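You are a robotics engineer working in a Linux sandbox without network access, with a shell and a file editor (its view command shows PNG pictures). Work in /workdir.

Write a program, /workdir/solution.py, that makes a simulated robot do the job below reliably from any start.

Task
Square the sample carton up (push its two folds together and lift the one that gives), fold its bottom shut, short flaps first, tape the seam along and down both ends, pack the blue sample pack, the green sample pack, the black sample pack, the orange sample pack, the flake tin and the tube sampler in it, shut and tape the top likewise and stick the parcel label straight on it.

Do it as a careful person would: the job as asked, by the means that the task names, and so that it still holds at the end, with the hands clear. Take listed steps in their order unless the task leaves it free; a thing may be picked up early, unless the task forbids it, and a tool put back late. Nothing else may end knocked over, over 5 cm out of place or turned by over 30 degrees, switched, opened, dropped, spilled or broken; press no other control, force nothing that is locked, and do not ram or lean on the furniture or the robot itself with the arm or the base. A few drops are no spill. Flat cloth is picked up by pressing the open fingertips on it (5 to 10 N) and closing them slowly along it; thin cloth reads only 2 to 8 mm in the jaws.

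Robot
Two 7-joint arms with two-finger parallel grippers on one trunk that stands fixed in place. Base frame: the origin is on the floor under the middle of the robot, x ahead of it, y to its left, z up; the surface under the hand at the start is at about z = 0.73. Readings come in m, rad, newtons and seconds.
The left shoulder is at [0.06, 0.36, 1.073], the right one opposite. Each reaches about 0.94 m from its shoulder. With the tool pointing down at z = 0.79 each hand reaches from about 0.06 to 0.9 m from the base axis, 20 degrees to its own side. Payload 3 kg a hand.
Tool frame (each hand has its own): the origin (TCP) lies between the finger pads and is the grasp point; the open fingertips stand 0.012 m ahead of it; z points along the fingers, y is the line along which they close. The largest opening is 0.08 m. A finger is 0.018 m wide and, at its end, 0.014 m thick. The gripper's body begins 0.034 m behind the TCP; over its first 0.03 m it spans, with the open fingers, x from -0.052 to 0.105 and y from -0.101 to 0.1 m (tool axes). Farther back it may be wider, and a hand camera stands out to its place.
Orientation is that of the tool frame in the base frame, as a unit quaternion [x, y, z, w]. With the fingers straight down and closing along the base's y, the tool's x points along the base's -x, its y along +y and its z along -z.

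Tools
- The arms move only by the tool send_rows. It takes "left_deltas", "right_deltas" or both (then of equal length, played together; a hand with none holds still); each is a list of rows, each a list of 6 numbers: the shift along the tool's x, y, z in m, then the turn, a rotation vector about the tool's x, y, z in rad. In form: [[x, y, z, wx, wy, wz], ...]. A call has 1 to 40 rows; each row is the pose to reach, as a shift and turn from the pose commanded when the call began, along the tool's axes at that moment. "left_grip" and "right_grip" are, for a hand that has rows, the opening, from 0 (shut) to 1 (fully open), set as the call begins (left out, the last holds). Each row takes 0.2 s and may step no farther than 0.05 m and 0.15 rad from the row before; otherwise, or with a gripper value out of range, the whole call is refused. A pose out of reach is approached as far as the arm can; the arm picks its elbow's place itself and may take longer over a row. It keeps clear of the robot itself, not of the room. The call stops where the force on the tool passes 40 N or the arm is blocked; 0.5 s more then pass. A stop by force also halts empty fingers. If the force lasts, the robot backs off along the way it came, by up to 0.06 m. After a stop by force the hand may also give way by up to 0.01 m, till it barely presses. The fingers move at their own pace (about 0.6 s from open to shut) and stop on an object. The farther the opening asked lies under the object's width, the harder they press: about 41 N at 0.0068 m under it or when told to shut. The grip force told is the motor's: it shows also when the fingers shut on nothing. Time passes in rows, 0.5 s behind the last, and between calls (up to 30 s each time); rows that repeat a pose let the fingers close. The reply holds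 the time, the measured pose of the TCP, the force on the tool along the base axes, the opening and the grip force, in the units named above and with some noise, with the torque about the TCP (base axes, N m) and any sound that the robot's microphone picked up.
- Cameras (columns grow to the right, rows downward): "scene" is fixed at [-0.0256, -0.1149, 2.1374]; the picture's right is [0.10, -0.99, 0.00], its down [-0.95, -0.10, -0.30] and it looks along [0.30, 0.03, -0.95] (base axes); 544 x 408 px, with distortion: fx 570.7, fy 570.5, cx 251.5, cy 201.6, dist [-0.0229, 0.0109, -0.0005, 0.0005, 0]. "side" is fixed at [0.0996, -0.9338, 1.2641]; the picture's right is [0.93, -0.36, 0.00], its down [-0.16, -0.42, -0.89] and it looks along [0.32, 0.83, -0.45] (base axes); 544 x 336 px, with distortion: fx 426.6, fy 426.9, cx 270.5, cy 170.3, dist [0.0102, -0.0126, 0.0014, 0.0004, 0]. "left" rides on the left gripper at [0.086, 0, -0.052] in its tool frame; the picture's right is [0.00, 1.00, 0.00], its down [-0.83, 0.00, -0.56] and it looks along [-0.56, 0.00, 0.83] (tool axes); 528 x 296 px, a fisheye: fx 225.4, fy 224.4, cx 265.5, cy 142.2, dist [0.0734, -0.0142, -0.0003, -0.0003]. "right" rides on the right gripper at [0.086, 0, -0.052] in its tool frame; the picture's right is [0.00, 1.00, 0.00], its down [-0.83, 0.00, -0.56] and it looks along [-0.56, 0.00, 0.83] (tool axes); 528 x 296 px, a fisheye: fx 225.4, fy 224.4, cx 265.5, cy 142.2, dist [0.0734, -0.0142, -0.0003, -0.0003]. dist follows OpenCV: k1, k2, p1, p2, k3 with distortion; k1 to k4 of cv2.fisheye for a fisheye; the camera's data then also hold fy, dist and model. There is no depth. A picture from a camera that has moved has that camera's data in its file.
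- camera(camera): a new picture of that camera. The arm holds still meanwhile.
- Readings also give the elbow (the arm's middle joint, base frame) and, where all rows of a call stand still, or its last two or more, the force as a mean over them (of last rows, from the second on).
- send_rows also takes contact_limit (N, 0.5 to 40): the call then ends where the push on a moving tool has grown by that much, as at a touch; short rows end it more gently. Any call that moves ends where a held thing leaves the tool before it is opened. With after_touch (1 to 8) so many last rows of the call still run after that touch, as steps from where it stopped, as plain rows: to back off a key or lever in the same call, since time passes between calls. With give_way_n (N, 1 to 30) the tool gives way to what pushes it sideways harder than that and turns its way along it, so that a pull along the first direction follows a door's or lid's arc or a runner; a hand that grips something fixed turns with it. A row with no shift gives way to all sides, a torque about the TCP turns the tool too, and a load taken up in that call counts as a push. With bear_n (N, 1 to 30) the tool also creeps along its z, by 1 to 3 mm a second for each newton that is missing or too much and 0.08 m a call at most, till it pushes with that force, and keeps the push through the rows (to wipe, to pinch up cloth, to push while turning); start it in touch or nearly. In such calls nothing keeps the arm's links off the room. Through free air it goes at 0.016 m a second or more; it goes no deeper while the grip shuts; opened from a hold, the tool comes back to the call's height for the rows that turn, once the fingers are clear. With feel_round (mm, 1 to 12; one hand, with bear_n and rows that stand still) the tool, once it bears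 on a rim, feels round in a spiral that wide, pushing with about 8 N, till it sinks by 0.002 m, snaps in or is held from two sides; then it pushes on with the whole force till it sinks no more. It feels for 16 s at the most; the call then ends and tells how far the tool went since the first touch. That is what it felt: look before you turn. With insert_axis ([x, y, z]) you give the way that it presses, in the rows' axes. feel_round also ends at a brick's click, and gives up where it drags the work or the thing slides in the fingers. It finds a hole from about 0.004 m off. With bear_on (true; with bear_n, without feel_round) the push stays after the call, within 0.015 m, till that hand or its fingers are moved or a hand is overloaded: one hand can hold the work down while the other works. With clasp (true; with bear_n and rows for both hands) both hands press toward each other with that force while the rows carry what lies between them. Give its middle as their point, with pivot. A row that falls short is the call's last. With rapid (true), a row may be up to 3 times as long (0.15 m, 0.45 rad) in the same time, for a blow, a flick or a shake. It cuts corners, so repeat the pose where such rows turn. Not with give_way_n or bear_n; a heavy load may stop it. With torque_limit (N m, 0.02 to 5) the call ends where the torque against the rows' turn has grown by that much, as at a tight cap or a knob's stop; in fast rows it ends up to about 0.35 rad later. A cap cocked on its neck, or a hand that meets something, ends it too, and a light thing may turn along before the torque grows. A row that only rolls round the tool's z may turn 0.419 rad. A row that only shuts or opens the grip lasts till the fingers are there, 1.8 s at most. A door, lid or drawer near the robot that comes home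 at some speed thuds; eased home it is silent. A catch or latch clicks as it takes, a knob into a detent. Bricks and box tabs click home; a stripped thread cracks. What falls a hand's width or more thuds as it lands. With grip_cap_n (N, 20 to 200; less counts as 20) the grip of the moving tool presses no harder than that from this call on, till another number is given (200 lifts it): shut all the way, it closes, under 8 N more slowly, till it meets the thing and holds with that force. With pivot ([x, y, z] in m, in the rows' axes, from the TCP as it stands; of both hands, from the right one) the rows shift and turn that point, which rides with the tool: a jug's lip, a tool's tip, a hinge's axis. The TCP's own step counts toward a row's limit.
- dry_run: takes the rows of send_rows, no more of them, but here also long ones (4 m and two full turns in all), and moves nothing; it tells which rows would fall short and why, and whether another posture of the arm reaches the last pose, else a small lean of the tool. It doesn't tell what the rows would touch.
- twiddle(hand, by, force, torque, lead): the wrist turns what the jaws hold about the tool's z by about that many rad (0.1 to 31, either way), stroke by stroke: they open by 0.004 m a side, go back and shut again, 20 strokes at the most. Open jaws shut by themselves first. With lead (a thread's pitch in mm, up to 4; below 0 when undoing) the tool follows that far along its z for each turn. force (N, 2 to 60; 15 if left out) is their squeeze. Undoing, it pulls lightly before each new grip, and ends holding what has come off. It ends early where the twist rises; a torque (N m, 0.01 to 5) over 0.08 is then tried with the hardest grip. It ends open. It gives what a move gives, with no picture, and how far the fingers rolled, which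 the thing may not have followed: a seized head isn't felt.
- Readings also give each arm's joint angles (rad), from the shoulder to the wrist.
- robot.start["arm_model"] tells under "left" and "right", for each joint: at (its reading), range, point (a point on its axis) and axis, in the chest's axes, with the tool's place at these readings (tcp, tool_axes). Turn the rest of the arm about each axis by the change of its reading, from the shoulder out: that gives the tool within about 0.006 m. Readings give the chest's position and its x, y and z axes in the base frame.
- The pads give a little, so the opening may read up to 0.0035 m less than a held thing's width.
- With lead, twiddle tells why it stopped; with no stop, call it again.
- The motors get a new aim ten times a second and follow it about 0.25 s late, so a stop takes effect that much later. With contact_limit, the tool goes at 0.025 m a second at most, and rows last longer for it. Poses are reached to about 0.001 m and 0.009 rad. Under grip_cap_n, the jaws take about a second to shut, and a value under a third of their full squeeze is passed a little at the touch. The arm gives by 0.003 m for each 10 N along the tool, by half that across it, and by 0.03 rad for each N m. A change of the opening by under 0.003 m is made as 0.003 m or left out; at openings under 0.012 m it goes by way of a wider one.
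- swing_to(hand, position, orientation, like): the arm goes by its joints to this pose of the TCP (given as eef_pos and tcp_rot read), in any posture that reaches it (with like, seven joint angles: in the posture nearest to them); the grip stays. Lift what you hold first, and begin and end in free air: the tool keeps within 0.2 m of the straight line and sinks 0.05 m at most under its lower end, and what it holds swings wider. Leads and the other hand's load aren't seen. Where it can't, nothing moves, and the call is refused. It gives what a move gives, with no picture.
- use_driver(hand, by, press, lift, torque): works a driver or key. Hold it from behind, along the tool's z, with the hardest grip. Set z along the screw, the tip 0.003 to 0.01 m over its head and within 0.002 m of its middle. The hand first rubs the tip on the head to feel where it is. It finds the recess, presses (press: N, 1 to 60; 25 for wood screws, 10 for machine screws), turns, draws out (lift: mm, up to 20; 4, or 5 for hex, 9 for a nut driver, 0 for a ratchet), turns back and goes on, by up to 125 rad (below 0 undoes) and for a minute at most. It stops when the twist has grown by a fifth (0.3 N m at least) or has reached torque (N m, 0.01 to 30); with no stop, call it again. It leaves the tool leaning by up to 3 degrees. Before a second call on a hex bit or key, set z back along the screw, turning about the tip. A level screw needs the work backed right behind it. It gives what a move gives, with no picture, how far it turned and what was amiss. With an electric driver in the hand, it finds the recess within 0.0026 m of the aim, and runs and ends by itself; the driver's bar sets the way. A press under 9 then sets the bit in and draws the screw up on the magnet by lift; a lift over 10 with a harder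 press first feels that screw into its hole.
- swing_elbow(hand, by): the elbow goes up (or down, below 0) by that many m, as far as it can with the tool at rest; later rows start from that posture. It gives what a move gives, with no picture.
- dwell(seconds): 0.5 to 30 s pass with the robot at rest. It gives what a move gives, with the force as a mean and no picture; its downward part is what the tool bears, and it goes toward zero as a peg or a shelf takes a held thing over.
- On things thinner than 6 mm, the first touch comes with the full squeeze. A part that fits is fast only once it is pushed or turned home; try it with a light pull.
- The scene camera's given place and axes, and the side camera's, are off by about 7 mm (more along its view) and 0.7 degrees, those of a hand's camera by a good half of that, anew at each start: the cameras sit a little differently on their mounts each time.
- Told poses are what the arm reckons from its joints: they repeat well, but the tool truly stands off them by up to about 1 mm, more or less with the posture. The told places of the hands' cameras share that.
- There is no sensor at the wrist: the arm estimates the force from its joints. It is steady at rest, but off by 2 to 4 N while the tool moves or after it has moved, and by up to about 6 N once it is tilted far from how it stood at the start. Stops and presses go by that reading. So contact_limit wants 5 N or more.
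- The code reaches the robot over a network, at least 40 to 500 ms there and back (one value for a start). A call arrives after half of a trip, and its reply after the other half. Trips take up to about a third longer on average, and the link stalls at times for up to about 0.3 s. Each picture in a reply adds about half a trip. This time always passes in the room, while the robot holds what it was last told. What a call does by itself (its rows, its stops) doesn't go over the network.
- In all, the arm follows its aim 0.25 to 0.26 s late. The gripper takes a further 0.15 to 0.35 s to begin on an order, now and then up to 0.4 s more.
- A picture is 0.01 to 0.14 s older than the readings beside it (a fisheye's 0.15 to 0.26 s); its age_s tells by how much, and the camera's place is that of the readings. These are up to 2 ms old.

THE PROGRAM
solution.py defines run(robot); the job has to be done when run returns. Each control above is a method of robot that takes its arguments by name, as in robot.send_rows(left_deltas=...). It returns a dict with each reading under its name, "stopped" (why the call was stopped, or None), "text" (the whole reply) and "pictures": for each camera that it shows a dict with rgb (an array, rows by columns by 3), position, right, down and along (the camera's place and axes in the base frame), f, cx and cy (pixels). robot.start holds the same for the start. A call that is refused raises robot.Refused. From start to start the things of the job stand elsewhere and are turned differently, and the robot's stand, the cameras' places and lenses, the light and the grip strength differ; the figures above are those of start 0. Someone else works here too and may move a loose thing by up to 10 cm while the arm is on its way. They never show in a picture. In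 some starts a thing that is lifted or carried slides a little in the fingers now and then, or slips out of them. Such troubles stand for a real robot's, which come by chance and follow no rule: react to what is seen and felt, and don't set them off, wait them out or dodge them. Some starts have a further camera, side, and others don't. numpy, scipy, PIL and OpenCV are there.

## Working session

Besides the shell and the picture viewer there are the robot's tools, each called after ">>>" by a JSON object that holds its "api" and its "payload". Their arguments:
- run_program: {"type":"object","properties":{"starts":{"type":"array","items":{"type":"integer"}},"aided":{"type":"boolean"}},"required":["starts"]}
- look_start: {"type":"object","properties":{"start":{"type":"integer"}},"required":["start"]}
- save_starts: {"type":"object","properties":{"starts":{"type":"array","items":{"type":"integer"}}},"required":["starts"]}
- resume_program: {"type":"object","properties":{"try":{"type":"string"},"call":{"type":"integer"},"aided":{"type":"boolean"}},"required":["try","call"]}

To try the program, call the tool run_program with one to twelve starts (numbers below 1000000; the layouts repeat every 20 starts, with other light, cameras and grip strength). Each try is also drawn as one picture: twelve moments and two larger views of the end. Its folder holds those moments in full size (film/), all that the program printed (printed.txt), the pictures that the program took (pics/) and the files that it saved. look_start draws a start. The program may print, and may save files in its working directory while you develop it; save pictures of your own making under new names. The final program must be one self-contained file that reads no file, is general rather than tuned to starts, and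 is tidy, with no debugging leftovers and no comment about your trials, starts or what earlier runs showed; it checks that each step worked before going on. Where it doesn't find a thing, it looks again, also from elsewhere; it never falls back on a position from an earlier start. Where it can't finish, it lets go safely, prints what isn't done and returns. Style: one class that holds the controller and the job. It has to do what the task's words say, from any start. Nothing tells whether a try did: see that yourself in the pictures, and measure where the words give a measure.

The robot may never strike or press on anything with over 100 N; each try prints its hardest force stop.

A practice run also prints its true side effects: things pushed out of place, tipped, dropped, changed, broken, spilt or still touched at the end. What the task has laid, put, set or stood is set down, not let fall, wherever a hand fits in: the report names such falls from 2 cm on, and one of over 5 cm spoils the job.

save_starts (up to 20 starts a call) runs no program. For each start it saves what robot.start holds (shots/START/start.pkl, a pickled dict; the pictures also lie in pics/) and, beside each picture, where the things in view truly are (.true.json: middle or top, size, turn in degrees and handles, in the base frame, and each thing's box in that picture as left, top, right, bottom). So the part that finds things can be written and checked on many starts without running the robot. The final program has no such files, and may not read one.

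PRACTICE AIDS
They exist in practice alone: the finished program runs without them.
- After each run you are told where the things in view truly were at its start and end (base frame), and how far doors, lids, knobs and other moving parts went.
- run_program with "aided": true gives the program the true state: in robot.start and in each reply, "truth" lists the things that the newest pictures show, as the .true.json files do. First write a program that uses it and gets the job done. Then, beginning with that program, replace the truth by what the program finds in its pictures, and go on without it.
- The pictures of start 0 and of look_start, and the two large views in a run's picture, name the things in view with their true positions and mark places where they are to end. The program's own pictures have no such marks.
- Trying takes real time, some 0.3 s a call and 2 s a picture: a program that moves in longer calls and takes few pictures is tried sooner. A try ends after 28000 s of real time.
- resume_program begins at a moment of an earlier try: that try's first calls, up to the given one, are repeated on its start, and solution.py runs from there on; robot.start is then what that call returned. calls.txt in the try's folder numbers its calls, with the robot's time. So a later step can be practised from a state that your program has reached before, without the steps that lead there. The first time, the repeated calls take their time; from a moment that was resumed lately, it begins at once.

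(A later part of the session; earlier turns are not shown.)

```bash
cd /workdir && cat src/p0b_ways.py src/p1_move.py
```

```text
def squaring_plan(lying, pusher, tilt):
    """One hand stands at the fold that stays. The other pushes the fold that gives, and lifts it on its arc.

    Both lean a little at first, to push on the layers of card that make the carton open. Later the steep wall
    slides along the body of the hand that stands, which moves the carton on.
    """
    root, along = vec(*lying[:2], TABLE), heading(lying[2])
    across, stop = np.cross(Z, along), -LENGTH / 2 - 0.013
    steps = [(LENGTH / 2 + WIDTH + 0.0145, height, 0, height, 1) for height in (0.12, 0.025, 0)]
    for angle in (2, 10, 20, 30, 40, 50, 60, 70, 80, 86, 93):
        sine, cosine = np.sin(np.radians(angle)), np.cos(np.radians(angle))
        hinge = stop + max(0.008, 0.052 + (CARD - 0.061 * cosine) / sine)
        press = np.interp(angle, (2, 30, 50, 65, 93), (0.008, 0.002, 0.002, 0.005, 0.003))
        height = WIDTH * (sine - 0.035) - np.interp(angle, (86, 93), (0, 0.032))
        steps.append((hinge + LENGTH + WIDTH * cosine + 0.009 + CARD * sine - press, height, press, 0, np.interp(angle, (20, 45), (1, 0))))
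    return {pusher: [at_tips(root + along * ahead + Z * (height + 0.0055), spin(across, -11 * part) @ lean(across, tilt * part, along))
                     for ahead, height, _, _, part in steps],
            OTHER[pusher]: [at_tips(root + along * (stop + press) + Z * (lift + 0.0025), lean(-along, 5 * part, -along))
                            for _, _, press, lift, part in steps]}


def beside(rim, out, points, aside=0):
    """A hand at one side of the carton: its tips' distance from the middle, their height over the rim, its lean."""
    return [at_tips(rim + out * reach + Z * height, spin(out, aside) @ lean(out, tilt, out)) for reach, height, tilt in points]


def astride(rim, out, points, apart=0):
    """Both hands at facing sides. Where one is behind the other, they lean apart by up to so many degrees."""
    return {hand: beside(rim, out * side, points, -apart * out[0]) for hand, side in zip(HANDS, (1, -1))}


def spreading(half, count):
    """Points that bend a flap outward from within, by so many of the steps that lay it flat."""
    steps = ((-0.025, 0.11), (-0.025, 0.062), (0.01, 0.055), (0.035, 0.04), (0.05, 0.02), (0.055, 0), (0.05, -0.01))
    return [(half + reach, height, 20) for reach, height in steps[:count]]


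def closing(half, outside, tilt):
    """Points that push a flap upright from outside and then fold it flat."""
    points = [(half + min(outside, reach), height, 5) for reach, height in ((1, 0.12), (1, 0.03), (0.06, 0.04), (0.035, 0.053))]
    for angle, radius in ((0, 0.056), (15, 0.06), (30, 0.06), (45, 0.053), (60, 0.045), (75, 0.045), (94, 0.045)):
        sine, cosine = np.sin(np.radians(angle)), np.cos(np.radians(angle))
        points.append((half - radius * sine + 0.013 * cosine, 0.004 + radius * cosine + 0.006 * sine, np.clip(angle, 5, tilt)))
    return points


def long_flap_stages(rim, along, across, holder):
    """One hand, open, comes down on both short flaps while the other still keeps its own down by the hinge.

    That other hand then shuts the long flap at -across, and the holder the one on its own side.
    Each stage is a hand, its way, its opening, the length of its steps and the force with which it then bears.
    """
    helper, closers = OTHER[holder], [beside(rim, across * side, closing(WIDTH / 2, 0.088, 30)) for side in (1, -1)]
    hold = [at_tips(rim + along * ahead + across * 0.03 + Z * height, lean(across, 15, across))
            for ahead, height in ((0.03, 0.11), (0.014, 0.06), (0.012, 0.03), (0.006, -0.003))]
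    return [(helper, beside(rim - across * 0.02, -along, [(0.098, 0.008, 40)]), 0.048, 0.01, 0),
            (holder, beside(rim, along, [(0.095, 0.06, 15), (0.11, 0.12, 0)]) + hold[:2], 0.08, 0.04, 0),
            (holder, hold[2:], 0.08, 0.008, 16),
            (helper, beside(rim, -along, [(0.13, 0.07, 40), (0.19, 0.12, 20)])
             + beside(rim, unit(-along - across), [(0.22, 0.12, 10)]) + closers[1][:2], 0.048, 0.04, 0),
            (helper, closers[1][2:], 0.048, 0.008, 14),
            (holder, [shifted(hold[-1], across * 0.04 + Z * 0.09)] + closers[0][:2], 0.048, 0.03, 0),
            (holder, closers[0][2:], 0.048, 0.008, 0)]


def folding_plan(rim, along, across, holder):
    """The chief poses of both hands from the short top flaps to the long ones."""
    poses = {holder: beside(rim, along, [(0.074, 0, 15)])[0], OTHER[holder]: beside(rim, -along, [(0.074, 0, 15)])[0]}
    plan = {hand: [pose] for hand, pose in poses.items()}
    for hand, way, _, step, _ in long_flap_stages(rim, along, across, holder):
        for poses[hand] in way[-1:] if step < 0.02 else way[-3::2]:
            plan = {each: plan[each] + [pose] for each, pose in poses.items()}
    return plan


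def pressing(point, toward, tilt, camera):
    """A hand that comes down to press on a point, leaning to one side, with its camera on that side (1) or not (-1)."""
    return [at_tips(point + Z * height, lean(toward, tilt, toward * camera)) for height in (0.1, 0.008)]


def gun_grip(place, seat=SEAT):
    """The hand on the tape gun that lies with its disc at x, y and some turn."""
    turn = spin(Z, place[2])
    return vec(*place[:2], GUN_LEVEL) + turn @ (seat[0] - DISC), turn @ seat[1]


def stroke(rim, along, points, seat=SEAT):
    """The right hand with the tape gun: the roller's place along the seam, its height over the rim, the gun's pitch."""
    way = []
    for ahead, height, pitch in points:
        gun = spin(np.cross(Z, along), pitch) @ np.column_stack([along, Z, np.cross(along, Z)])
        way.append((rim + along * ahead + Z * height + gun @ (seat[0] - ROLLER), gun @ seat[1]))
    return way


def rolling(*contacts):
    """Points of a stroke at which the roller presses on the carton. The wrist gives mostly across the gun."""
    points = []
    for ahead, height, normal, pitch, force in contacts:
        out, soft = heading(normal)[:2], heading(80 - pitch)[:2]
        points.append((*vec(ahead, height) + out * (0.0125 - 0.00025 * force) - soft * (soft @ out) * 0.00115 * force, pitch))
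    return points


END = LENGTH / 2 + CARD
FAR_END = [(0.15, 0.1, 85), (0.145, -0.058, 90)] + rolling(
    (END, -0.058, 0, 90, 7), (END, -0.004, 0, 89, 7), (END - 0.001, 0, 30, 87, 7), (END - 0.003, 0.002, 60, 85, 9),
    (END - 0.005, CARD, 90, 82, 11), (0.075, CARD, 90, 72, 12))
SEAM = rolling((0.02, CARD, 90, 55, 11), (-0.09, CARD, 90, 42, 9))
NEAR_END = (rolling((0.005 - END, CARD, 90, 40, 8), (0.003 - END, 0.002, 120, 38, 3)) + [(-0.134, 0.003, 37), (-0.137, -0.008, 36)]
            + rolling((-END, -0.008, 180, 36, 6), (-END, -0.06, 180, 40, 7)))
CUT = rolling(*((-END, -0.06, 180, pitch, 6) for pitch in (47, 50, 53, 56)))


def far_end_plan(rim, along, turn, tilt, camera):
    return {'left': pressing(rim - along * 0.075, spin(Z, turn) @ along, tilt, camera)[1:] * 3,
            'right': stroke(rim, along, FAR_END[1::3])}


def near_end_plan(rim, along, turn, tilt, camera):
    point = rim + along * 0.07 + np.cross(Z, along) * 0.035
    return {'left': pressing(point, spin(Z, turn) @ along, tilt, camera)[1:] * 3,
            'right': stroke(rim, along, [SEAM[-1], NEAR_END[-1], CUT[1]])}


def clasp_pose(point, out, up, tilt):
    """A hand whose open fingertips stand on the wall that faces out, leaning about their edge toward up."""
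    axes = frame(-out * np.cos(np.radians(tilt)) - up * np.sin(np.radians(tilt)), -up)
    edge = 0.009 * np.sign(tilt)
    return point + up * edge - axes @ vec(-edge, 0, TIP), axes


def turn_over_plan(foot, out, half, depth):
    """Both hands clasp the carton between two walls, the left at out, and roll it over."""
    steps = [(0, CLASP, 0.025), (0, CLASP, 0.008), (0, CLASP, 0)]
    for angle in range(0, 181, 15):
        cosine, sine = np.cos(np.radians(angle)), np.sin(np.radians(angle))
        lowest = max(CLASP * cosine, (CLASP - WALL - FLAP) * cosine) + depth * sine
        steps.append((angle, max(lowest + 0.02, 0.19 * min(angle, 180 - angle, 60) / 60), 0))
    steps += [(180, WALL + FLAP + CARD - CLASP, gap) for gap in (0, 0.025)]
    return {hand: [clasp_pose(foot + Z * height + out * (half + gap) * side, out * side, spin(out, angle) @ Z,
                              np.interp(angle, (30, 150), (10, -13)))
                   for angle, height, gap in steps] for hand, side in zip(HANDS, (1, -1))}


def stand_up_plan(lying, foot, along, hand, slant, camera, flip):
    """A hand pinches the lying carton by its upper bottom flap, tips it upright and sets it down at foot."""
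    run = heading(lying[2])
    axis, corner = np.cross(Z, run), np.radians(lying[3])
    middle = vec(*lying[:2], TABLE + CARD) + (run * np.cos(corner) + Z * np.sin(corner)) * WIDTH / 2
    tip = 2 * middle - vec(*lying[:2], TABLE + CARD / 2) - axis * (WALL / 2 + FLAP)
    pinch = (tip + axis * 0.013, frame(spin(Z, slant) @ axis, run * camera))
    yaw = wrap(bearing(along) - lying[2] + flip)
    way = [shifted(pinch, -axis * 0.035 + Z * 0.1), shifted(pinch, -axis * 0.035), pinch]
    for tipped, height, part in ((0, 0.11, 0), (30, 0.17, 0), (60, 0.19, 0.2), (90, 0.18, 0.5), (90, 0.16, 1), (90, 0.1315, 1)):
        place = middle + (foot - middle) * part
        way.append(carried(pinch, middle, spin(Z, yaw * part) @ spin(run, -tipped), vec(*place[:2], TABLE + height) - middle))
    return {hand: way}


def grasp_axes(camera):
    """A hand over one of the goods, its camera raised so far that it clears the carton's wall later."""
    return lean(-camera, 15, camera)


def packing_way(floor, out, camera, size, level):
    """A hand lowers a thing on the stack at one end of the carton, leaning so that it clears that end."""
    tilt = spin(np.cross(out, Z), 18 if level < 0.04 else 10)
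    place = floor + out * 0.012 + Z * (level + 0.004) + tilt @ (out * size[1] / 2 + Z * (size[2] - BITE))
    pose = at_tips(place, tilt @ grasp_axes(camera))
    return [shifted(pose, -out * 0.015 + Z * (0.22 - level)), shifted(pose, -out * 0.005 + Z * 0.025), pose]


class Packer:
    """The controller of the two arms, and the job that they do."""

    def __init__(self, robot):
        self.robot = robot
        self.reading = dict(robot.start)
        self.aim = {hand: self.pose(hand) for hand in HANDS}
        chest, axes = np.array(robot.start['chest position']), np.array(robot.start['chest axes'])
        self.arms = {hand: dict(at=np.array(model['at']), range=np.array(model['range']),
                                point=chest + model['point'] @ axes, axis=unit(model['axis'] @ axes),
                                tcp=chest + model['tcp'] @ axes, tool=(model['tool_axes'] @ axes).T)
                     for hand, model in robot.start['arm_model'].items() if hand in HANDS}
        self.mount = {hand: np.zeros(6) for hand in HANDS}
        self.radii = dict.fromkeys(HANDS, BARE)
        self.table_hue = {}
        self.things = {'table': level_block(0.6, 0, 0, TABLE - 0.1, (2, 3, 0.1))[None]}
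        self.places = {}

    # ------------------------------------------------------------------ readings

    def pose(self, hand):
        return vec(*self.reading[hand + '_eef_pos']), Rotation.from_quat(self.reading[hand + '_tcp_rot']).as_matrix()

    def force(self, hand):
        return vec(*self.reading[hand + '_ft_force'])

    def opening(self, hand):
        return self.reading[hand + '_opening']

    def joints(self, hand):
        return vec(*self.reading[hand + '_joint angles'])

    def call(self, control, **arguments):
        reply = getattr(self.robot, control)(**arguments)
        self.reading.update(reply)
        return reply

    # ------------------------------------------------------------------ planning

    def forward(self, hand, postures):
        """For each posture: the tool's place and axes, and a point on each joint's axis with that axis."""
        arm = self.arms[hand]
        turn, shift, points, lines = np.tile(np.eye(3), (len(postures), 1, 1)), np.zeros((len(postures), 3)), [], []
        for point, axis, angle in zip(arm['point'], arm['axis'], (postures - arm['at']).T[..., None, None]):
            cross = np.cross(np.eye(3), axis)
            points.append(turn @ point + shift)
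            lines.append(turn @ axis)
            turn = turn @ (np.eye(3) + np.sin(angle) * cross + (1 - np.cos(angle)) * (cross @ cross))
            shift = points[-1] - turn @ point
        return turn @ arm['tcp'] + shift, turn @ arm['tool'], np.stack(points, 1), np.stack(lines, 1)

    def solve(self, hand, places, axes, postures, lift):
        """Postures near the given ones that reach the poses, with the elbow lifted or not, and their room to the joints' ends."""
        low, high = self.arms[hand]['range'].T
        for remaining in range(30 if lift else 9, 0, -1):
            at, turned, points, lines = self.forward(hand, postures)
            miss = np.c_[places - at, 0.15 * np.cross(turned, axes, axis=1).sum(2)]
            slopes = np.concatenate([np.cross(lines, at[:, None] - points), 0.3 * lines], 2)
            ease = -0.3 * ((2 * postures - low - high) / (high - low)) ** (7 if lift else 21)
            ease[:, :3] += lift * np.cross(lines[:, :3], points[:, 3:4] - points[:, :3])[..., 2]
            ease *= remaining > 3
            rest = miss[..., None] - slopes.transpose(0, 2, 1) @ ease[..., None]
            change = ease + (slopes @ np.linalg.solve(slopes.transpose(0, 2, 1) @ slopes + 1e-4 * np.eye(6), rest))[..., 0]
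            change *= np.minimum(1, 0.4 / (np.abs(change).max(1, keepdims=True) + 1e-9))
            postures = np.clip(postures + change, low, high)
        reached = (np.linalg.norm(miss, axis=1) < 0.002) & ((turned * axes).sum((1, 2)) > 2.9)
        return postures, np.where(reached, np.minimum(postures - low, high - postures).min(1), -1)

    def balls(self, hand, postures):
        """Middles of the balls that fill the hand and the arm; the last is the elbow."""
        at, turned, points, lines = self.forward(hand, postures)
        forearm = lines[:, 4] * np.sign(((points[:, 4] - points[:, 3]) * lines[:, 4]).sum(1, keepdims=True))
        links = [points[:, 5] - forearm * back - lines[:, 5] * inward * OUTWARD[hand][1] for back, inward, _ in ARM_BALLS]
        links += [points[:, 2] * 0.6 + points[:, 1] * 0.4, points[:, 3]]
        return np.concatenate([at[:, None] + HAND_BALLS[:, :3] @ turned.transpose(0, 2, 1), np.stack(links, 1)], 1)

    def clearance(self, points):
        """How far each point is from the nearest of the things that stand around."""
        blocks = np.concatenate(list(self.things.values()))
        beyond = np.abs(np.einsum('bij,...bj->...bi', blocks[:, 1:4], points[..., None, :] - blocks[:, 0])) - blocks[:, 4]
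        return np.linalg.norm(np.maximum(beyond, 0), axis=-1).min(-1)

    def rate(self, hand, ways, seeds=SEEDS):
        """For each way of a hand: how much room it leaves, the posture to begin in, and the track of the balls."""
        postures, room, firsts, tracks = np.tile(seeds, (len(ways), 1)), np.inf, None, []
        for poses in zip(*ways):
            places, axes = (np.repeat(part, len(seeds), 0) for part in zip(*poses))
            postures, slack = self.solve(hand, places, axes, postures, seeds is SEEDS and not tracks)
            firsts = postures if firsts is None else firsts
            tracks.append(self.balls(hand, postures))
            gap = (self.clearance(tracks[-1]) - self.radii[hand]).min(1)
            room = np.minimum.reduce([room + 0 * gap, np.where(slack < 0.02, -2, slack / 0.3), gap / 0.03 + 0.3,
                                      (tracks[-1][:, -1, 2] - 1.05) / 0.1])
        effort = np.abs(firsts - self.joints(hand)).sum(1)
        best = (np.minimum(room, 1) - 0.01 * effort).reshape(len(ways), -1).argmax(1) + np.arange(len(ways)) * len(seeds)
        return np.minimum(room[best], 1), firsts[best], np.array(tracks)[:, best]

    def rate_plans(self, plans, from_here=False, alone=False):
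        """The room that each plan, a way for one hand or both, leaves to joints' ends, things and the other arm."""
        rooms, postures = [], {}
        tracks = {hand: self.balls(hand, self.joints(hand)[None])[None] for hand in HANDS}
        for hand in plans[0]:
            seeds = self.joints(hand)[None] if from_here else SEEDS
            room, postures[hand], tracks[hand] = self.rate(hand, [plan[hand] for plan in plans], seeds)
            rooms.append(room)
        if not alone or len(postures) == 2:
            for left, right in zip(*np.broadcast_arrays(tracks['left'], tracks['right'])):
                gaps = np.linalg.norm(left[:, :, None] - right[:, None], axis=3) - self.radii['right'] - self.radii['left'][:, None]
                rooms.append(gaps.min((1, 2)) / 0.03 + 0.5)
        return np.min(rooms, 0), postures

    def rank(self, build, variants, alone=True, enough=0.8):
        """The few variants whose plans leave most room; of those that leave enough, the first ones."""
        variants = list(variants)
        plans, room = [build(*variant) for variant in variants], np.full(len(variants), -2.0)
        for batch in np.array_split(np.arange(len(plans)), 1 + len(plans) // 32):
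            for hands in {frozenset(plans[index]) for index in batch}:
                alike = [index for index in batch if set(plans[index]) == hands]
                room[alike] = self.rate_plans([plans[index] for index in alike], alone=alone)[0]
            if room.max() >= enough:
                break
        order = np.argsort(0.1 * np.linspace(0, 1, len(room)) - np.minimum(room, enough))[:4]
        self.note('rank', variants[order[0]], room[order])
        if room[order[0]] < -0.5:
            raise RuntimeError('it is out of reach')
        return [variants[index] for index in order if room[index] >= min(0.4, room[order[0]])]

    # ------------------------------------------------------------------ moving

    def move(self, plan, grip=None, step=0.045, turn=0.14, rest=0, **options):
        """Take one hand or both through their poses. Tells whether a touch ended it."""
        rows = filled({hand: [self.aim[hand], *way] + [way[-1]] * rest for hand, way in plan.items()}, step, turn)
        grips = grip if isinstance(grip, dict) else dict.fromkeys(plan, grip)
        options.update({hand + '_grip': float(width / 0.08) for hand, width in grips.items() if width is not None})
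        for first in range(0, len(rows[next(iter(plan))]), 40):
            for hand, way in portion(rows, first, first + 40).items():
                place, axes = self.aim[hand]
                options[hand + '_deltas'] = [np.r_[(p - place) @ axes, rotvec(axes.T @ a)].tolist() for p, a in way]
            reply = self.call('send_rows', **options)
            short = 'out of reach' in reply['text']
            for hand, way in portion(rows, first, first + 40).items():
                self.aim[hand] = self.pose(hand) if short or reply['stopped'] or 'bear_n' in options else way[-1]
            if 'as much as was asked' in (reply['stopped'] or ''):
                return True
            if short or reply['stopped']:
                raise RuntimeError(reply['stopped'] or 'a pose was out of reach')
        return False

    def shift(self, hand, by, **options):
        return self.move({hand: [shifted(self.aim[hand], by)]}, **options)

    def squeeze(self, hand, width):
        self.move({hand: [self.aim[hand]]}, grip=width, rest=5)
        return self.opening(hand)

    def bear(self, hand, force, within=0.022):
        """Press down with this force, on what must lie so near, and go on doing so."""
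        start, axes = self.aim[hand]
        self.move({hand: [(start, axes)]}, rest=11, bear_n=force, bear_on=True, insert_axis=(-axes[2]).tolist())
        if np.linalg.norm(self.aim[hand][0] - start) > within:
            raise RuntimeError('the carton was not under the hand')

    def swing(self, hand, way):
        """Go by the joints to a place over the start of a way, in a posture from which all of it can be done."""
        high = vec(*way[0][0][:2], max(way[0][0][2], CLEAR))
        plans = [{hand: [(high + aside, way[0][1]), *way]} for aside in (OUTWARD[hand] * 0.1, *BOWS / 2)]
        rooms, postures = self.rate_plans(plans)
        self.rise(hand)
        for pick in np.argsort(-np.minimum(rooms, 0.3), kind='stable')[:6]:
            place, axes = plans[pick][hand][0]
            with suppress(self.robot.Refused):
                self.call('swing_to', hand=hand, position=place.tolist(), like=postures[hand][pick].tolist(),
                          orientation=Rotation.from_matrix(axes).as_quat().tolist())
                self.aim[hand] = self.pose(hand)
                return
        raise RuntimeError('the arm found no way')

    def lift_elbows(self, hands):
        """Elbows drift aside as the arms move; the plans count on their being up."""
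        for hand in hands:
            now, (place, axes) = self.joints(hand)[None], self.pose(hand)
            best = self.solve(hand, place[None], axes[None], now, True)[0]
            if abs(best - now)[0, 2] > 0.25:
                self.note('elbow', now, best)
                self.call('swing_elbow', hand=hand, by=0.004 + float(np.ptp(self.balls(hand, np.r_[now, best])[:, -1, 2])))
                self.note('elbow', self.joints(hand))

    def glide(self, plan, grip=None):
        """Go to where a plan begins, straight or in a bow, if all of it can be done from there."""
        self.lift_elbows(plan)
        straight = filled({hand: [self.aim[hand], way[0]] for hand, way in plan.items()}, 0.04, 0.13)
        routes = [{hand: [shifted(pose, bow * np.sin(np.pi * (index + 1) / len(way))) for index, pose in enumerate(way)]
                   for hand, way in straight.items()} for bow in BOWS]
        rest = filled(plan, 0.2, 0.5)
        rooms = self.rate_plans([{hand: route[hand][::-2][::-1] + rest[hand] for hand in plan} for route in routes], True)[0]
        good = rooms >= min(0.4, self.rate_plans([plan], alone=True)[0][0] - 0.1)
        if good.any():
            self.move(routes[good.argmax()], grip)
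            self.lift_elbows(plan)
            self.aim.update({hand: self.pose(hand) for hand in plan})
        return good.any()

    def rise(self, hand):
        place, axes = self.aim[hand]
        if place[2] < CLEAR - 0.02:
            self.glide({hand: [(vec(*place[:2], CLEAR), axes)]})

    def park(self, hand):
        home = {hand: [(vec(0.42, 0, 1.1) + OUTWARD[hand] * 0.5, frame(-Z, -X))]}
        if np.linalg.norm(self.aim[hand][0] - home[hand][0][0]) > 0.02:
            self.rise(hand)
            if not self.glide(home):
                self.swing(hand, home[hand])
                self.move(home)

    def approach(self, plan, grip=None, holding=()):
        """Bring the hands through free air to where a plan begins. Hands that are holding stay."""
        if not self.glide(plan, grip):
            idle = [hand for hand in HANDS if hand not in plan and hand not in holding]
            for hand in idle + list(plan)[1:]:
                self.park(hand)
            if not (idle and self.glide(plan, grip)):
                for hand, way in plan.items():
                    self.swing(hand, way)
                self.move(portion(plan, 0, 1), grip)

    def begin(self, build, variants, grip=None, holding=()):
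        """Bring the hands to the start of the best variant of a plan, rather one that needs no swing. Gives that plan."""
        plans = [build(*variant) for variant in self.rank(build, variants, alone=not holding)]
        for plan in plans:
            if self.glide(plan, grip):
                return plan
        self.approach(plans[0], grip, holding)
        return plans[0]
```

```bash
cd /workdir && cat src/p2_see.py src/p3_find.py
```

```text
    # ------------------------------------------------------------------ seeing

    def read_picture(self, name, picture):
        """A picture with its colours told from the table top's, and a mask of what is free to see."""
        rgb = cv2.GaussianBlur(picture['rgb'].astype(np.float32), (0, 0), 0.6)
        log = np.log(rgb + 8)
        hue = np.dstack([log[..., 0] - log[..., 1], log[..., 2] - log[..., 1]])
        rows, columns = np.indices(hue.shape[:2])
        free = np.ones(hue.shape[:2], bool)
        if name in HANDS:
            aside, below = np.abs(columns - picture['cx']), rows - picture['cy']
            fingers = (below > 0.26 * picture['f']) & (aside > (self.opening(name) - 0.01) * 4.8 * picture['f'])
            free = ~fingers & (np.hypot(aside, below) < 1.12 * picture['f'])
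        green = free & (np.abs(hue - (-0.16, -0.11)) < (0.11, 0.13)).all(2) & (rgb[..., 1] > 45)
        if green.mean() > 0.06 or name not in self.table_hue:
            self.table_hue[name] = np.median(hue[green], 0) if green.any() else vec(-0.16, -0.11)
        level = np.median(rgb[..., 1][green]) if green.any() else 110
        return dict(picture, name=name, free=free, hue=(hue - self.table_hue[name]).astype(np.float32),
                    light=log[..., 1] - np.float32(np.log(level + 8)))

    def camera_pose(self, view, mount=None):
        """A camera's place and axes, put right by what is known of how it sits on its mount."""
        mount = self.mount.get(view['name'], np.zeros(6)) if mount is None else mount
        axes = np.column_stack([view['right'], view['down'], view['along']])
        return view['position'] + axes @ mount[:3], axes @ Rotation.from_rotvec(mount[3:]).as_matrix()

    def project(self, view, points, mount=None):
        eye, axes = self.camera_pose(view, mount)
        x, y, z = np.moveaxis((points - eye) @ axes, -1, 0)
        k = view['dist']
        if view.get('model') == 'fisheye':
            radius = np.hypot(x, y) + 1e-12
            angle = np.minimum(np.arctan2(radius, z), 1.5)
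            scale = angle * np.polyval([*k[3::-1], 1], angle ** 2) / radius
        else:
            z = np.maximum(z, 0.01)
            scale = np.polyval([k[1], k[0], 1], (x * x + y * y) / z ** 2) / z
        return np.stack([view['cx'] + view['f'] * x * scale, view['cy'] + view['fy'] * y * scale], -1)

    @staticmethod
    def sample(image, pixels):
        flat = pixels.reshape(-1, pixels.shape[-2], 2).astype(np.float32)
        values = cv2.remap(image.astype(np.float32), flat, None, cv2.INTER_LINEAR)
        return values.reshape(pixels.shape[:-1] + image.shape[2:])

    def values_at(self, views, measure, points):
        """A measure of the pictures at points in the room, and whether any picture shows them."""
        total = seen = 0
        for view in views:
            pixels = self.project(view, points)
            free = self.sample(view['free'], pixels) > 0.99
            total, seen = total + free * self.sample(measure(view), pixels), seen + free
        return total / np.maximum(seen, 1), seen > 0

    @staticmethod
    def hued(view, hue, spread):
        return np.exp(-((view['hue'] - np.float32(hue)) ** 2).sum(2) / (2 * spread ** 2))

    def brown(self, view):
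        """1 on card, wood and all that is redder, 0 on the table top."""
        return np.clip(view['hue'] @ vec(*CARD_HUE) / (vec(*CARD_HUE) ** 2).sum(), 0, 1.2)

    def search(self, views, measure, height, size, around, reach, yaws, step=0.003, rim=0.012):
        """The place and turn at which a level rectangle holds most of a measure, and its rim least."""
        span = np.arange(0, reach + np.hypot(*size[:2]) / 2 + rim, step)
        span = np.r_[-span[:0:-1], span]
        grid = np.stack(np.broadcast_arrays(around[0] + span, around[1] + span[:, None], height), -1)
        values, seen = self.values_at(views, measure, grid)
        layers = np.dstack([values * seen, seen]).astype(np.float32)
        inner = tuple(2 * int(s / step / 2) + 1 for s in size[:2])
        outer = tuple(n + 2 * int(round(rim / step)) for n in inner)
        middle, best = len(span) // 2, (-np.inf, None)
        for yaw in yaws:
            turned = cv2.warpAffine(layers, cv2.getRotationMatrix2D((middle, middle), yaw, 1), layers.shape[:2])
            inside = cv2.boxFilter(turned, -1, inner, normalize=False)
            border = cv2.boxFilter(turned, -1, outer, normalize=False) - inside
            score = inside[..., 0] / np.prod(inner) - border[..., 0] / np.maximum(border[..., 1], 1)
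            score[np.hypot(span, span[:, None]) > reach] = -np.inf
            row, column = np.unravel_index(score.argmax(), score.shape)
            if score[row, column] > best[0]:
                place = around[:2] + (heading(yaw) * span[column] + heading(yaw + 90) * span[row])[:2]
                best = (score[row, column], vec(*place, yaw))
        return best

    def outline_points(self, view, blocks, mount, spacing):
        """Points on the blocks' outline in a view: block, place in it, pixel, and the way out there."""
        owners, places, runs = [], [], []
        for owner, halves in enumerate(blocks[:, 4]):
            for axis in np.flatnonzero(halves > spacing / 2):
                count = int(2 * halves[axis] / spacing)
                edge = [(t, a, b) for t in (2 * np.arange(count) + 1) / count - 1 for a in (-1, 1) for b in (-1, 1)]
                places.append(np.roll(edge, axis, 1))
                owners += [owner] * len(edge)
                runs += [blocks[owner, 1 + axis]] * len(edge)
        owners, places, runs = np.array(owners), np.vstack(places), np.array(runs)
        points = self.block_points(blocks, owners, places)
        eye = self.camera_pose(view, mount)[0]
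        aside = np.cross(unit(points - eye), runs)
        slanted = np.linalg.norm(aside, axis=1) > 0.3
        aside = unit(aside + 1e-9)
        one, other = (meets(eye, points + aside * gap - eye, blocks) for gap in (0.0002, -0.0002))
        aside *= np.where(one, -1, 1)[:, None]
        keep = slanted & (one != other) & ~meets(eye, points + aside * 0.007 - eye, blocks)
        pixels, ahead, beside = (self.project(view, (points + shift)[keep], mount)
                                 for shift in (0, runs * 0.001, aside * 0.001))
        out = unit(ahead - pixels + 1e-12) @ [[0, 1], [-1, 0]]
        out *= np.sign(((beside - pixels) * out).sum(1, keepdims=True))
        return owners[keep], places[keep], pixels, out

    @staticmethod
    def block_points(blocks, owners, places):
        return blocks[owners, 0] + np.einsum('ni,nij->nj', places * blocks[owners, 4], blocks[owners, 1:4])

    def edge_offsets(self, view, image, pixels, out, reach):
        """How far out from each pixel the image steps down, how high the step is, and if it can be seen."""
        offsets = np.arange(-reach - 2, reach + 2.01, 0.5)
        lines = pixels[:, None] + offsets[:, None] * out[:, None]
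        sideways = (out @ [[0, 1], [-1, 0]])[:, None]
        profile, bright = (np.mean([self.sample(layer, lines + sideways * s) for s in (-1.2, 0, 1.2)], 0)
                           for layer in (image, np.exp(view['light'])))
        free = self.sample(view['free'], lines).min(1) > 0.99
        steps, sharp = (sum(line[:, 4 - k:-4 - k] - line[:, 4 + k:len(offsets) - 4 + k] for k in (1, 2, 3, 4)) / 4
                        for line in (profile, profile * bright))
        offsets = offsets[4:-4]
        peak = (steps * np.exp(-(offsets / reach) ** 2 / 2)).argmax(1)
        near = np.abs(offsets - offsets[peak, None]) < 1.6
        # Hue alone puts an edge too far toward its darker side; weighted by brightness it does not.
        weights = near * (np.maximum(sharp - 0.6 * (sharp * near).max(1, keepdims=True), 0) + 1e-6)
        return weights @ offsets / weights.sum(1), (steps * near).max(1), free

    def fit(self, views, measure, shape, start, spread, reaches=(8, 5, 3, 2), spacing=0.008, calibrate=False):
        """Fit the outline of shape(*values) to the edges of a measure of the pictures.

        Gives the values, and the share of the outline in view that lies on such an edge.
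        With calibrate, the cameras' seats on their mounts are fitted too.
        """
        names = sorted({view['name'] for view in views})
        count = len(start)
        prior = np.concatenate([start] + [np.zeros(6) if calibrate else self.mount[name] for name in names])
        spread = np.r_[spread, [0.003, 0.003, 0.007, 0.006, 0.006, 0.006] * len(names) * calibrate]
        values, images, share = prior.copy(), [measure(view) for view in views], 0

        def mount(view, trial):
            return trial[count:].reshape(-1, 6)[names.index(view['name'])]

        for reach in reaches:
            blocks, found, shown = shape(*values[:count]), [], 0
            for view, image in zip(views, images):
                owners, places, pixels, out = self.outline_points(view, blocks, mount(view, values), spacing)
                if len(owners):
                    offsets, heights, free = self.edge_offsets(view, image, pixels, out, reach)
                    good = free & (heights > 0.2)
                    shown += free.sum()
                    found.append((view, owners[good], places[good], (pixels + offsets[:, None] * out)[good], out[good]))
            if sum(len(entry[1]) for entry in found) < 6:
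                return values[:count], 0

            def misses(trial):
                blocks = shape(*trial[:count])
                return np.concatenate([((self.project(view, self.block_points(blocks, owners, places), mount(view, trial))
                                         - edge) * out).sum(1) for view, owners, places, edge, out in found])

            miss = misses(values)
            nudges = np.eye(len(spread), len(values)) * spread[:, None] * 0.01
            slopes = np.column_stack([misses(values + nudge) - miss for nudge in nudges]) * 100
            away, change = (values - prior)[:len(spread)] / spread, np.zeros(len(spread))
            for width in np.geomspace(reach, max(reach / 5, 0.5), 6):
                weighted = slopes.T / (1 + ((miss + slopes @ change) / width) ** 2) ** 2
                change = -np.linalg.solve(weighted @ slopes + np.eye(len(spread)), weighted @ miss + away)
            values[:len(spread)] += change * spread
            share = (np.abs(miss + slopes @ change) < 1.2).sum() / max(shown, 1)
        if calibrate:
            self.mount.update(zip(names, values[count:].reshape(-1, 6)))
        return values[:count], share


    def seek(self, views, measure, shape, start, reach, turns, step=0.01):
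        """Shift and turn shape(x, y, yaw, ...) to where a measure is highest within its outline and lowest without."""
        span = np.arange(-reach, reach + 1e-6, step)
        shifts = np.array([(x, y, 0) for x in span for y in span if np.hypot(x, y) <= reach + 1e-6])
        scores = np.zeros((len(turns), len(shifts)))
        for view, (row, turn) in product(views, enumerate(turns)):
            blocks = shape(*start[:2], start[2] + turn, *start[3:])
            owners, places, _, out = self.outline_points(view, blocks, None, 0.025)
            if len(owners):
                pixels = self.project(view, self.block_points(blocks, owners, places) + shifts[:, None])
                for gap in (-6, -2.5, 2.5, 6):
                    free = self.sample(view['free'], pixels + out * gap) * self.sample(view['free'], pixels - out * gap)
                    scores[row] -= np.sign(gap) * (free * self.sample(measure(view), pixels + out * gap)).mean(1)
        row, column = np.unravel_index(scores.argmax(), scores.shape)
        return start + np.r_[shifts[column, :2], turns[row], np.zeros(len(start) - 3)]

    # ------------------------------------------------------------------ finding things

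    def foreign(self, view):
        """1 on whatever has neither the table top's colour nor that of wood and card."""
        return 1 - np.maximum(self.hued(view, CARD_HUE, 0.13), self.hued(view, (0, 0), 0.07))

    def red(self, view):
        return np.clip((view['hue'][..., 0] - 0.45) / 0.3, 0, 1) * np.clip((view['hue'][..., 1] + 0.35) / 0.2, 0, 1)

    def white(self, view):
        return np.clip(view['light'] / 0.4, 0, 1.2) * self.hued(view, WHITE_HUE, 0.2)

    def goods_colour(self, view, hue):
        if hue is None:
            return np.clip(-(view['light'] + 0.35) / 0.4, 0, 1) * self.hued(view, WHITE_HUE, 0.17)
        if hue == WHITE_HUE:
            return self.white(view)
        size = np.linalg.norm(hue)
        along, aside = view['hue'] @ (vec(*hue) / size), view['hue'] @ (vec(-hue[1], hue[0]) / size)
        least = max(vec(*CARD_HUE) @ hue / size + 0.05, 0.1)
        return np.clip((along - least) / 0.15, 0, 1) * np.exp(-(aside / 0.2) ** 2 / 2)

    def picture(self, hand):
        return self.read_picture(hand, self.call('camera', camera=hand)['pictures'][hand])

    def look(self, targets, azimuths, tilt, distance, holding=()):
        """Views of a target for each hand that has one, from the first side that is well within reach."""
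        def build(*sides):
            return {hand: [viewpoint(targets[hand], side, tilt, distance)] for hand, side in zip(targets, sides)}

        self.begin(build, azimuths, 0.08, holding)
        return [self.picture(hand) for hand in targets]

    def find_flat_carton(self, views, around, reach):
        """Middle of the lower long wall and the turn toward the fold that gives, or None."""
        size = (LENGTH + WIDTH + CARD, WALL + 2 * FLAP)
        score, (x, y, yaw) = self.search(views, self.brown, TABLE + 0.008, size, around, reach, range(0, 180, 3), 0.005, 0.015)
        if score < 0.45:
            return None
        # The slit between the upper flaps lies nearer to the fold that stays.
        slits = np.array([[[vec(x, y, TABLE + 0.008) + spin(Z, yaw + turn) @ (along, across, 0)
                            for across in np.r_[-0.12:-0.06:0.005, 0.06:0.12:0.005]]
                           for along in np.arange(-0.05, -0.02, 0.001)] for turn in (0, 180)])
        light = self.values_at(views, lambda view: view['light'], slits)[0].mean(2)
        yaw += 180 * (light.min(1) - np.median(light, 1)).argmin()
        return vec(*(vec(x, y, 0) - heading(yaw) * WIDTH / 2)[:2], wrap(yaw), 2)

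    def refit(self, views, measure, shape, guess, spread, least, **options):
        """Fit a shape where it is expected and, if it is not there, wherever it may have been moved. None if nowhere."""
        values, share = self.fit(views, measure, shape, guess, spread, **options)
        if share < least + 0.15:
            moved = self.seek(views, measure, shape, guess, 0.13, range(-24, 25, 6))
            values, share = max((values, share), self.fit(views, measure, shape, moved, spread, **options), key=lambda f: f[1])
        self.note('refit', values, share)
        return values if share > least else None

    def find_board(self, views, around):
        def covered(view):
            return 1 - self.hued(view, (0, 0), 0.1)

        guess = self.search(views, covered, TABLE + BOARD[2], BOARD, around, 0.15, range(0, 180, 3), 0.005, 0.015)[1]
        return self.fit(views, covered, flat_blocks(TABLE, BOARD), guess, (0.005, 0.005, 3), (5, 3, 2))[0]

    def find_goods(self, views, item, around, reach, foot=TABLE + BOARD[2]):
        """Place and turn of one of the goods, or None."""
        name, size, hue = item

        def colour(view):
            return self.goods_colour(view, hue) + self.red(view) * {'flake tin': -2, 'tube sampler': 2}.get(name, 0)

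        score, guess = self.search(views, lambda view: (self.foreign(view) + colour(view)) / 2,
                                   foot + size[2], size, around, reach, range(0, 180, 5), rim=0.009)
        place, share = self.fit(views, self.foreign, flat_blocks(foot, size), guess, (0.005, 0.005, 4), (4, 3, 2), 0.005)
        self.note(name, place, score, share)
        return place if score > 0.3 and share > 0.4 else None

    def find_gun(self, views, around, reach):
        """Place of the red disc on the tape gun's roll and the gun's turn, or None."""
        score, guess = self.search(views, self.red, GUN_LEVEL + 0.023, (0.055, 0.055), around, reach, (0,), rim=0.02)
        guess = self.seek(views, self.red, gun_blocks, guess, 0.005, range(-180, 180, 6), 0.005)
        place, share = self.fit(views, self.red, gun_blocks, guess, (0.01, 0.01, 5), (6, 4, 3, 2), 0.006)
        self.note('gun', place, score, share)
        return place if score > 0.4 and share > 0.4 else None

    def find_label(self, views, around, reach):
        """Place of the label's middle on its feeder and its turn, or None."""
        score, guess = self.search(views, self.white, TABLE + FEEDER, LABEL, around, reach, range(-45, 46, 3))
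        place, share = self.fit(views, self.white, flat_blocks(TABLE + FEEDER, (*LABEL, 0.0004)), guess,
                                (0.005, 0.005, 4), (4, 3, 2), 0.005)
        self.note('label', place, score, share)
        return place if score > 0.4 and share > 0.4 else None

    def find_leaflet(self, views, around):
        guess = self.seek(views, self.white, leaflet_blocks, vec(*around[:2], 0), 0.15, range(-20, 21, 4), 0.0125)
        return self.fit(views, self.white, leaflet_blocks, guess, (0.02, 0.02, 5), (6, 4, 3), 0.015)[0]

    def note(self, *items):
        pass
```

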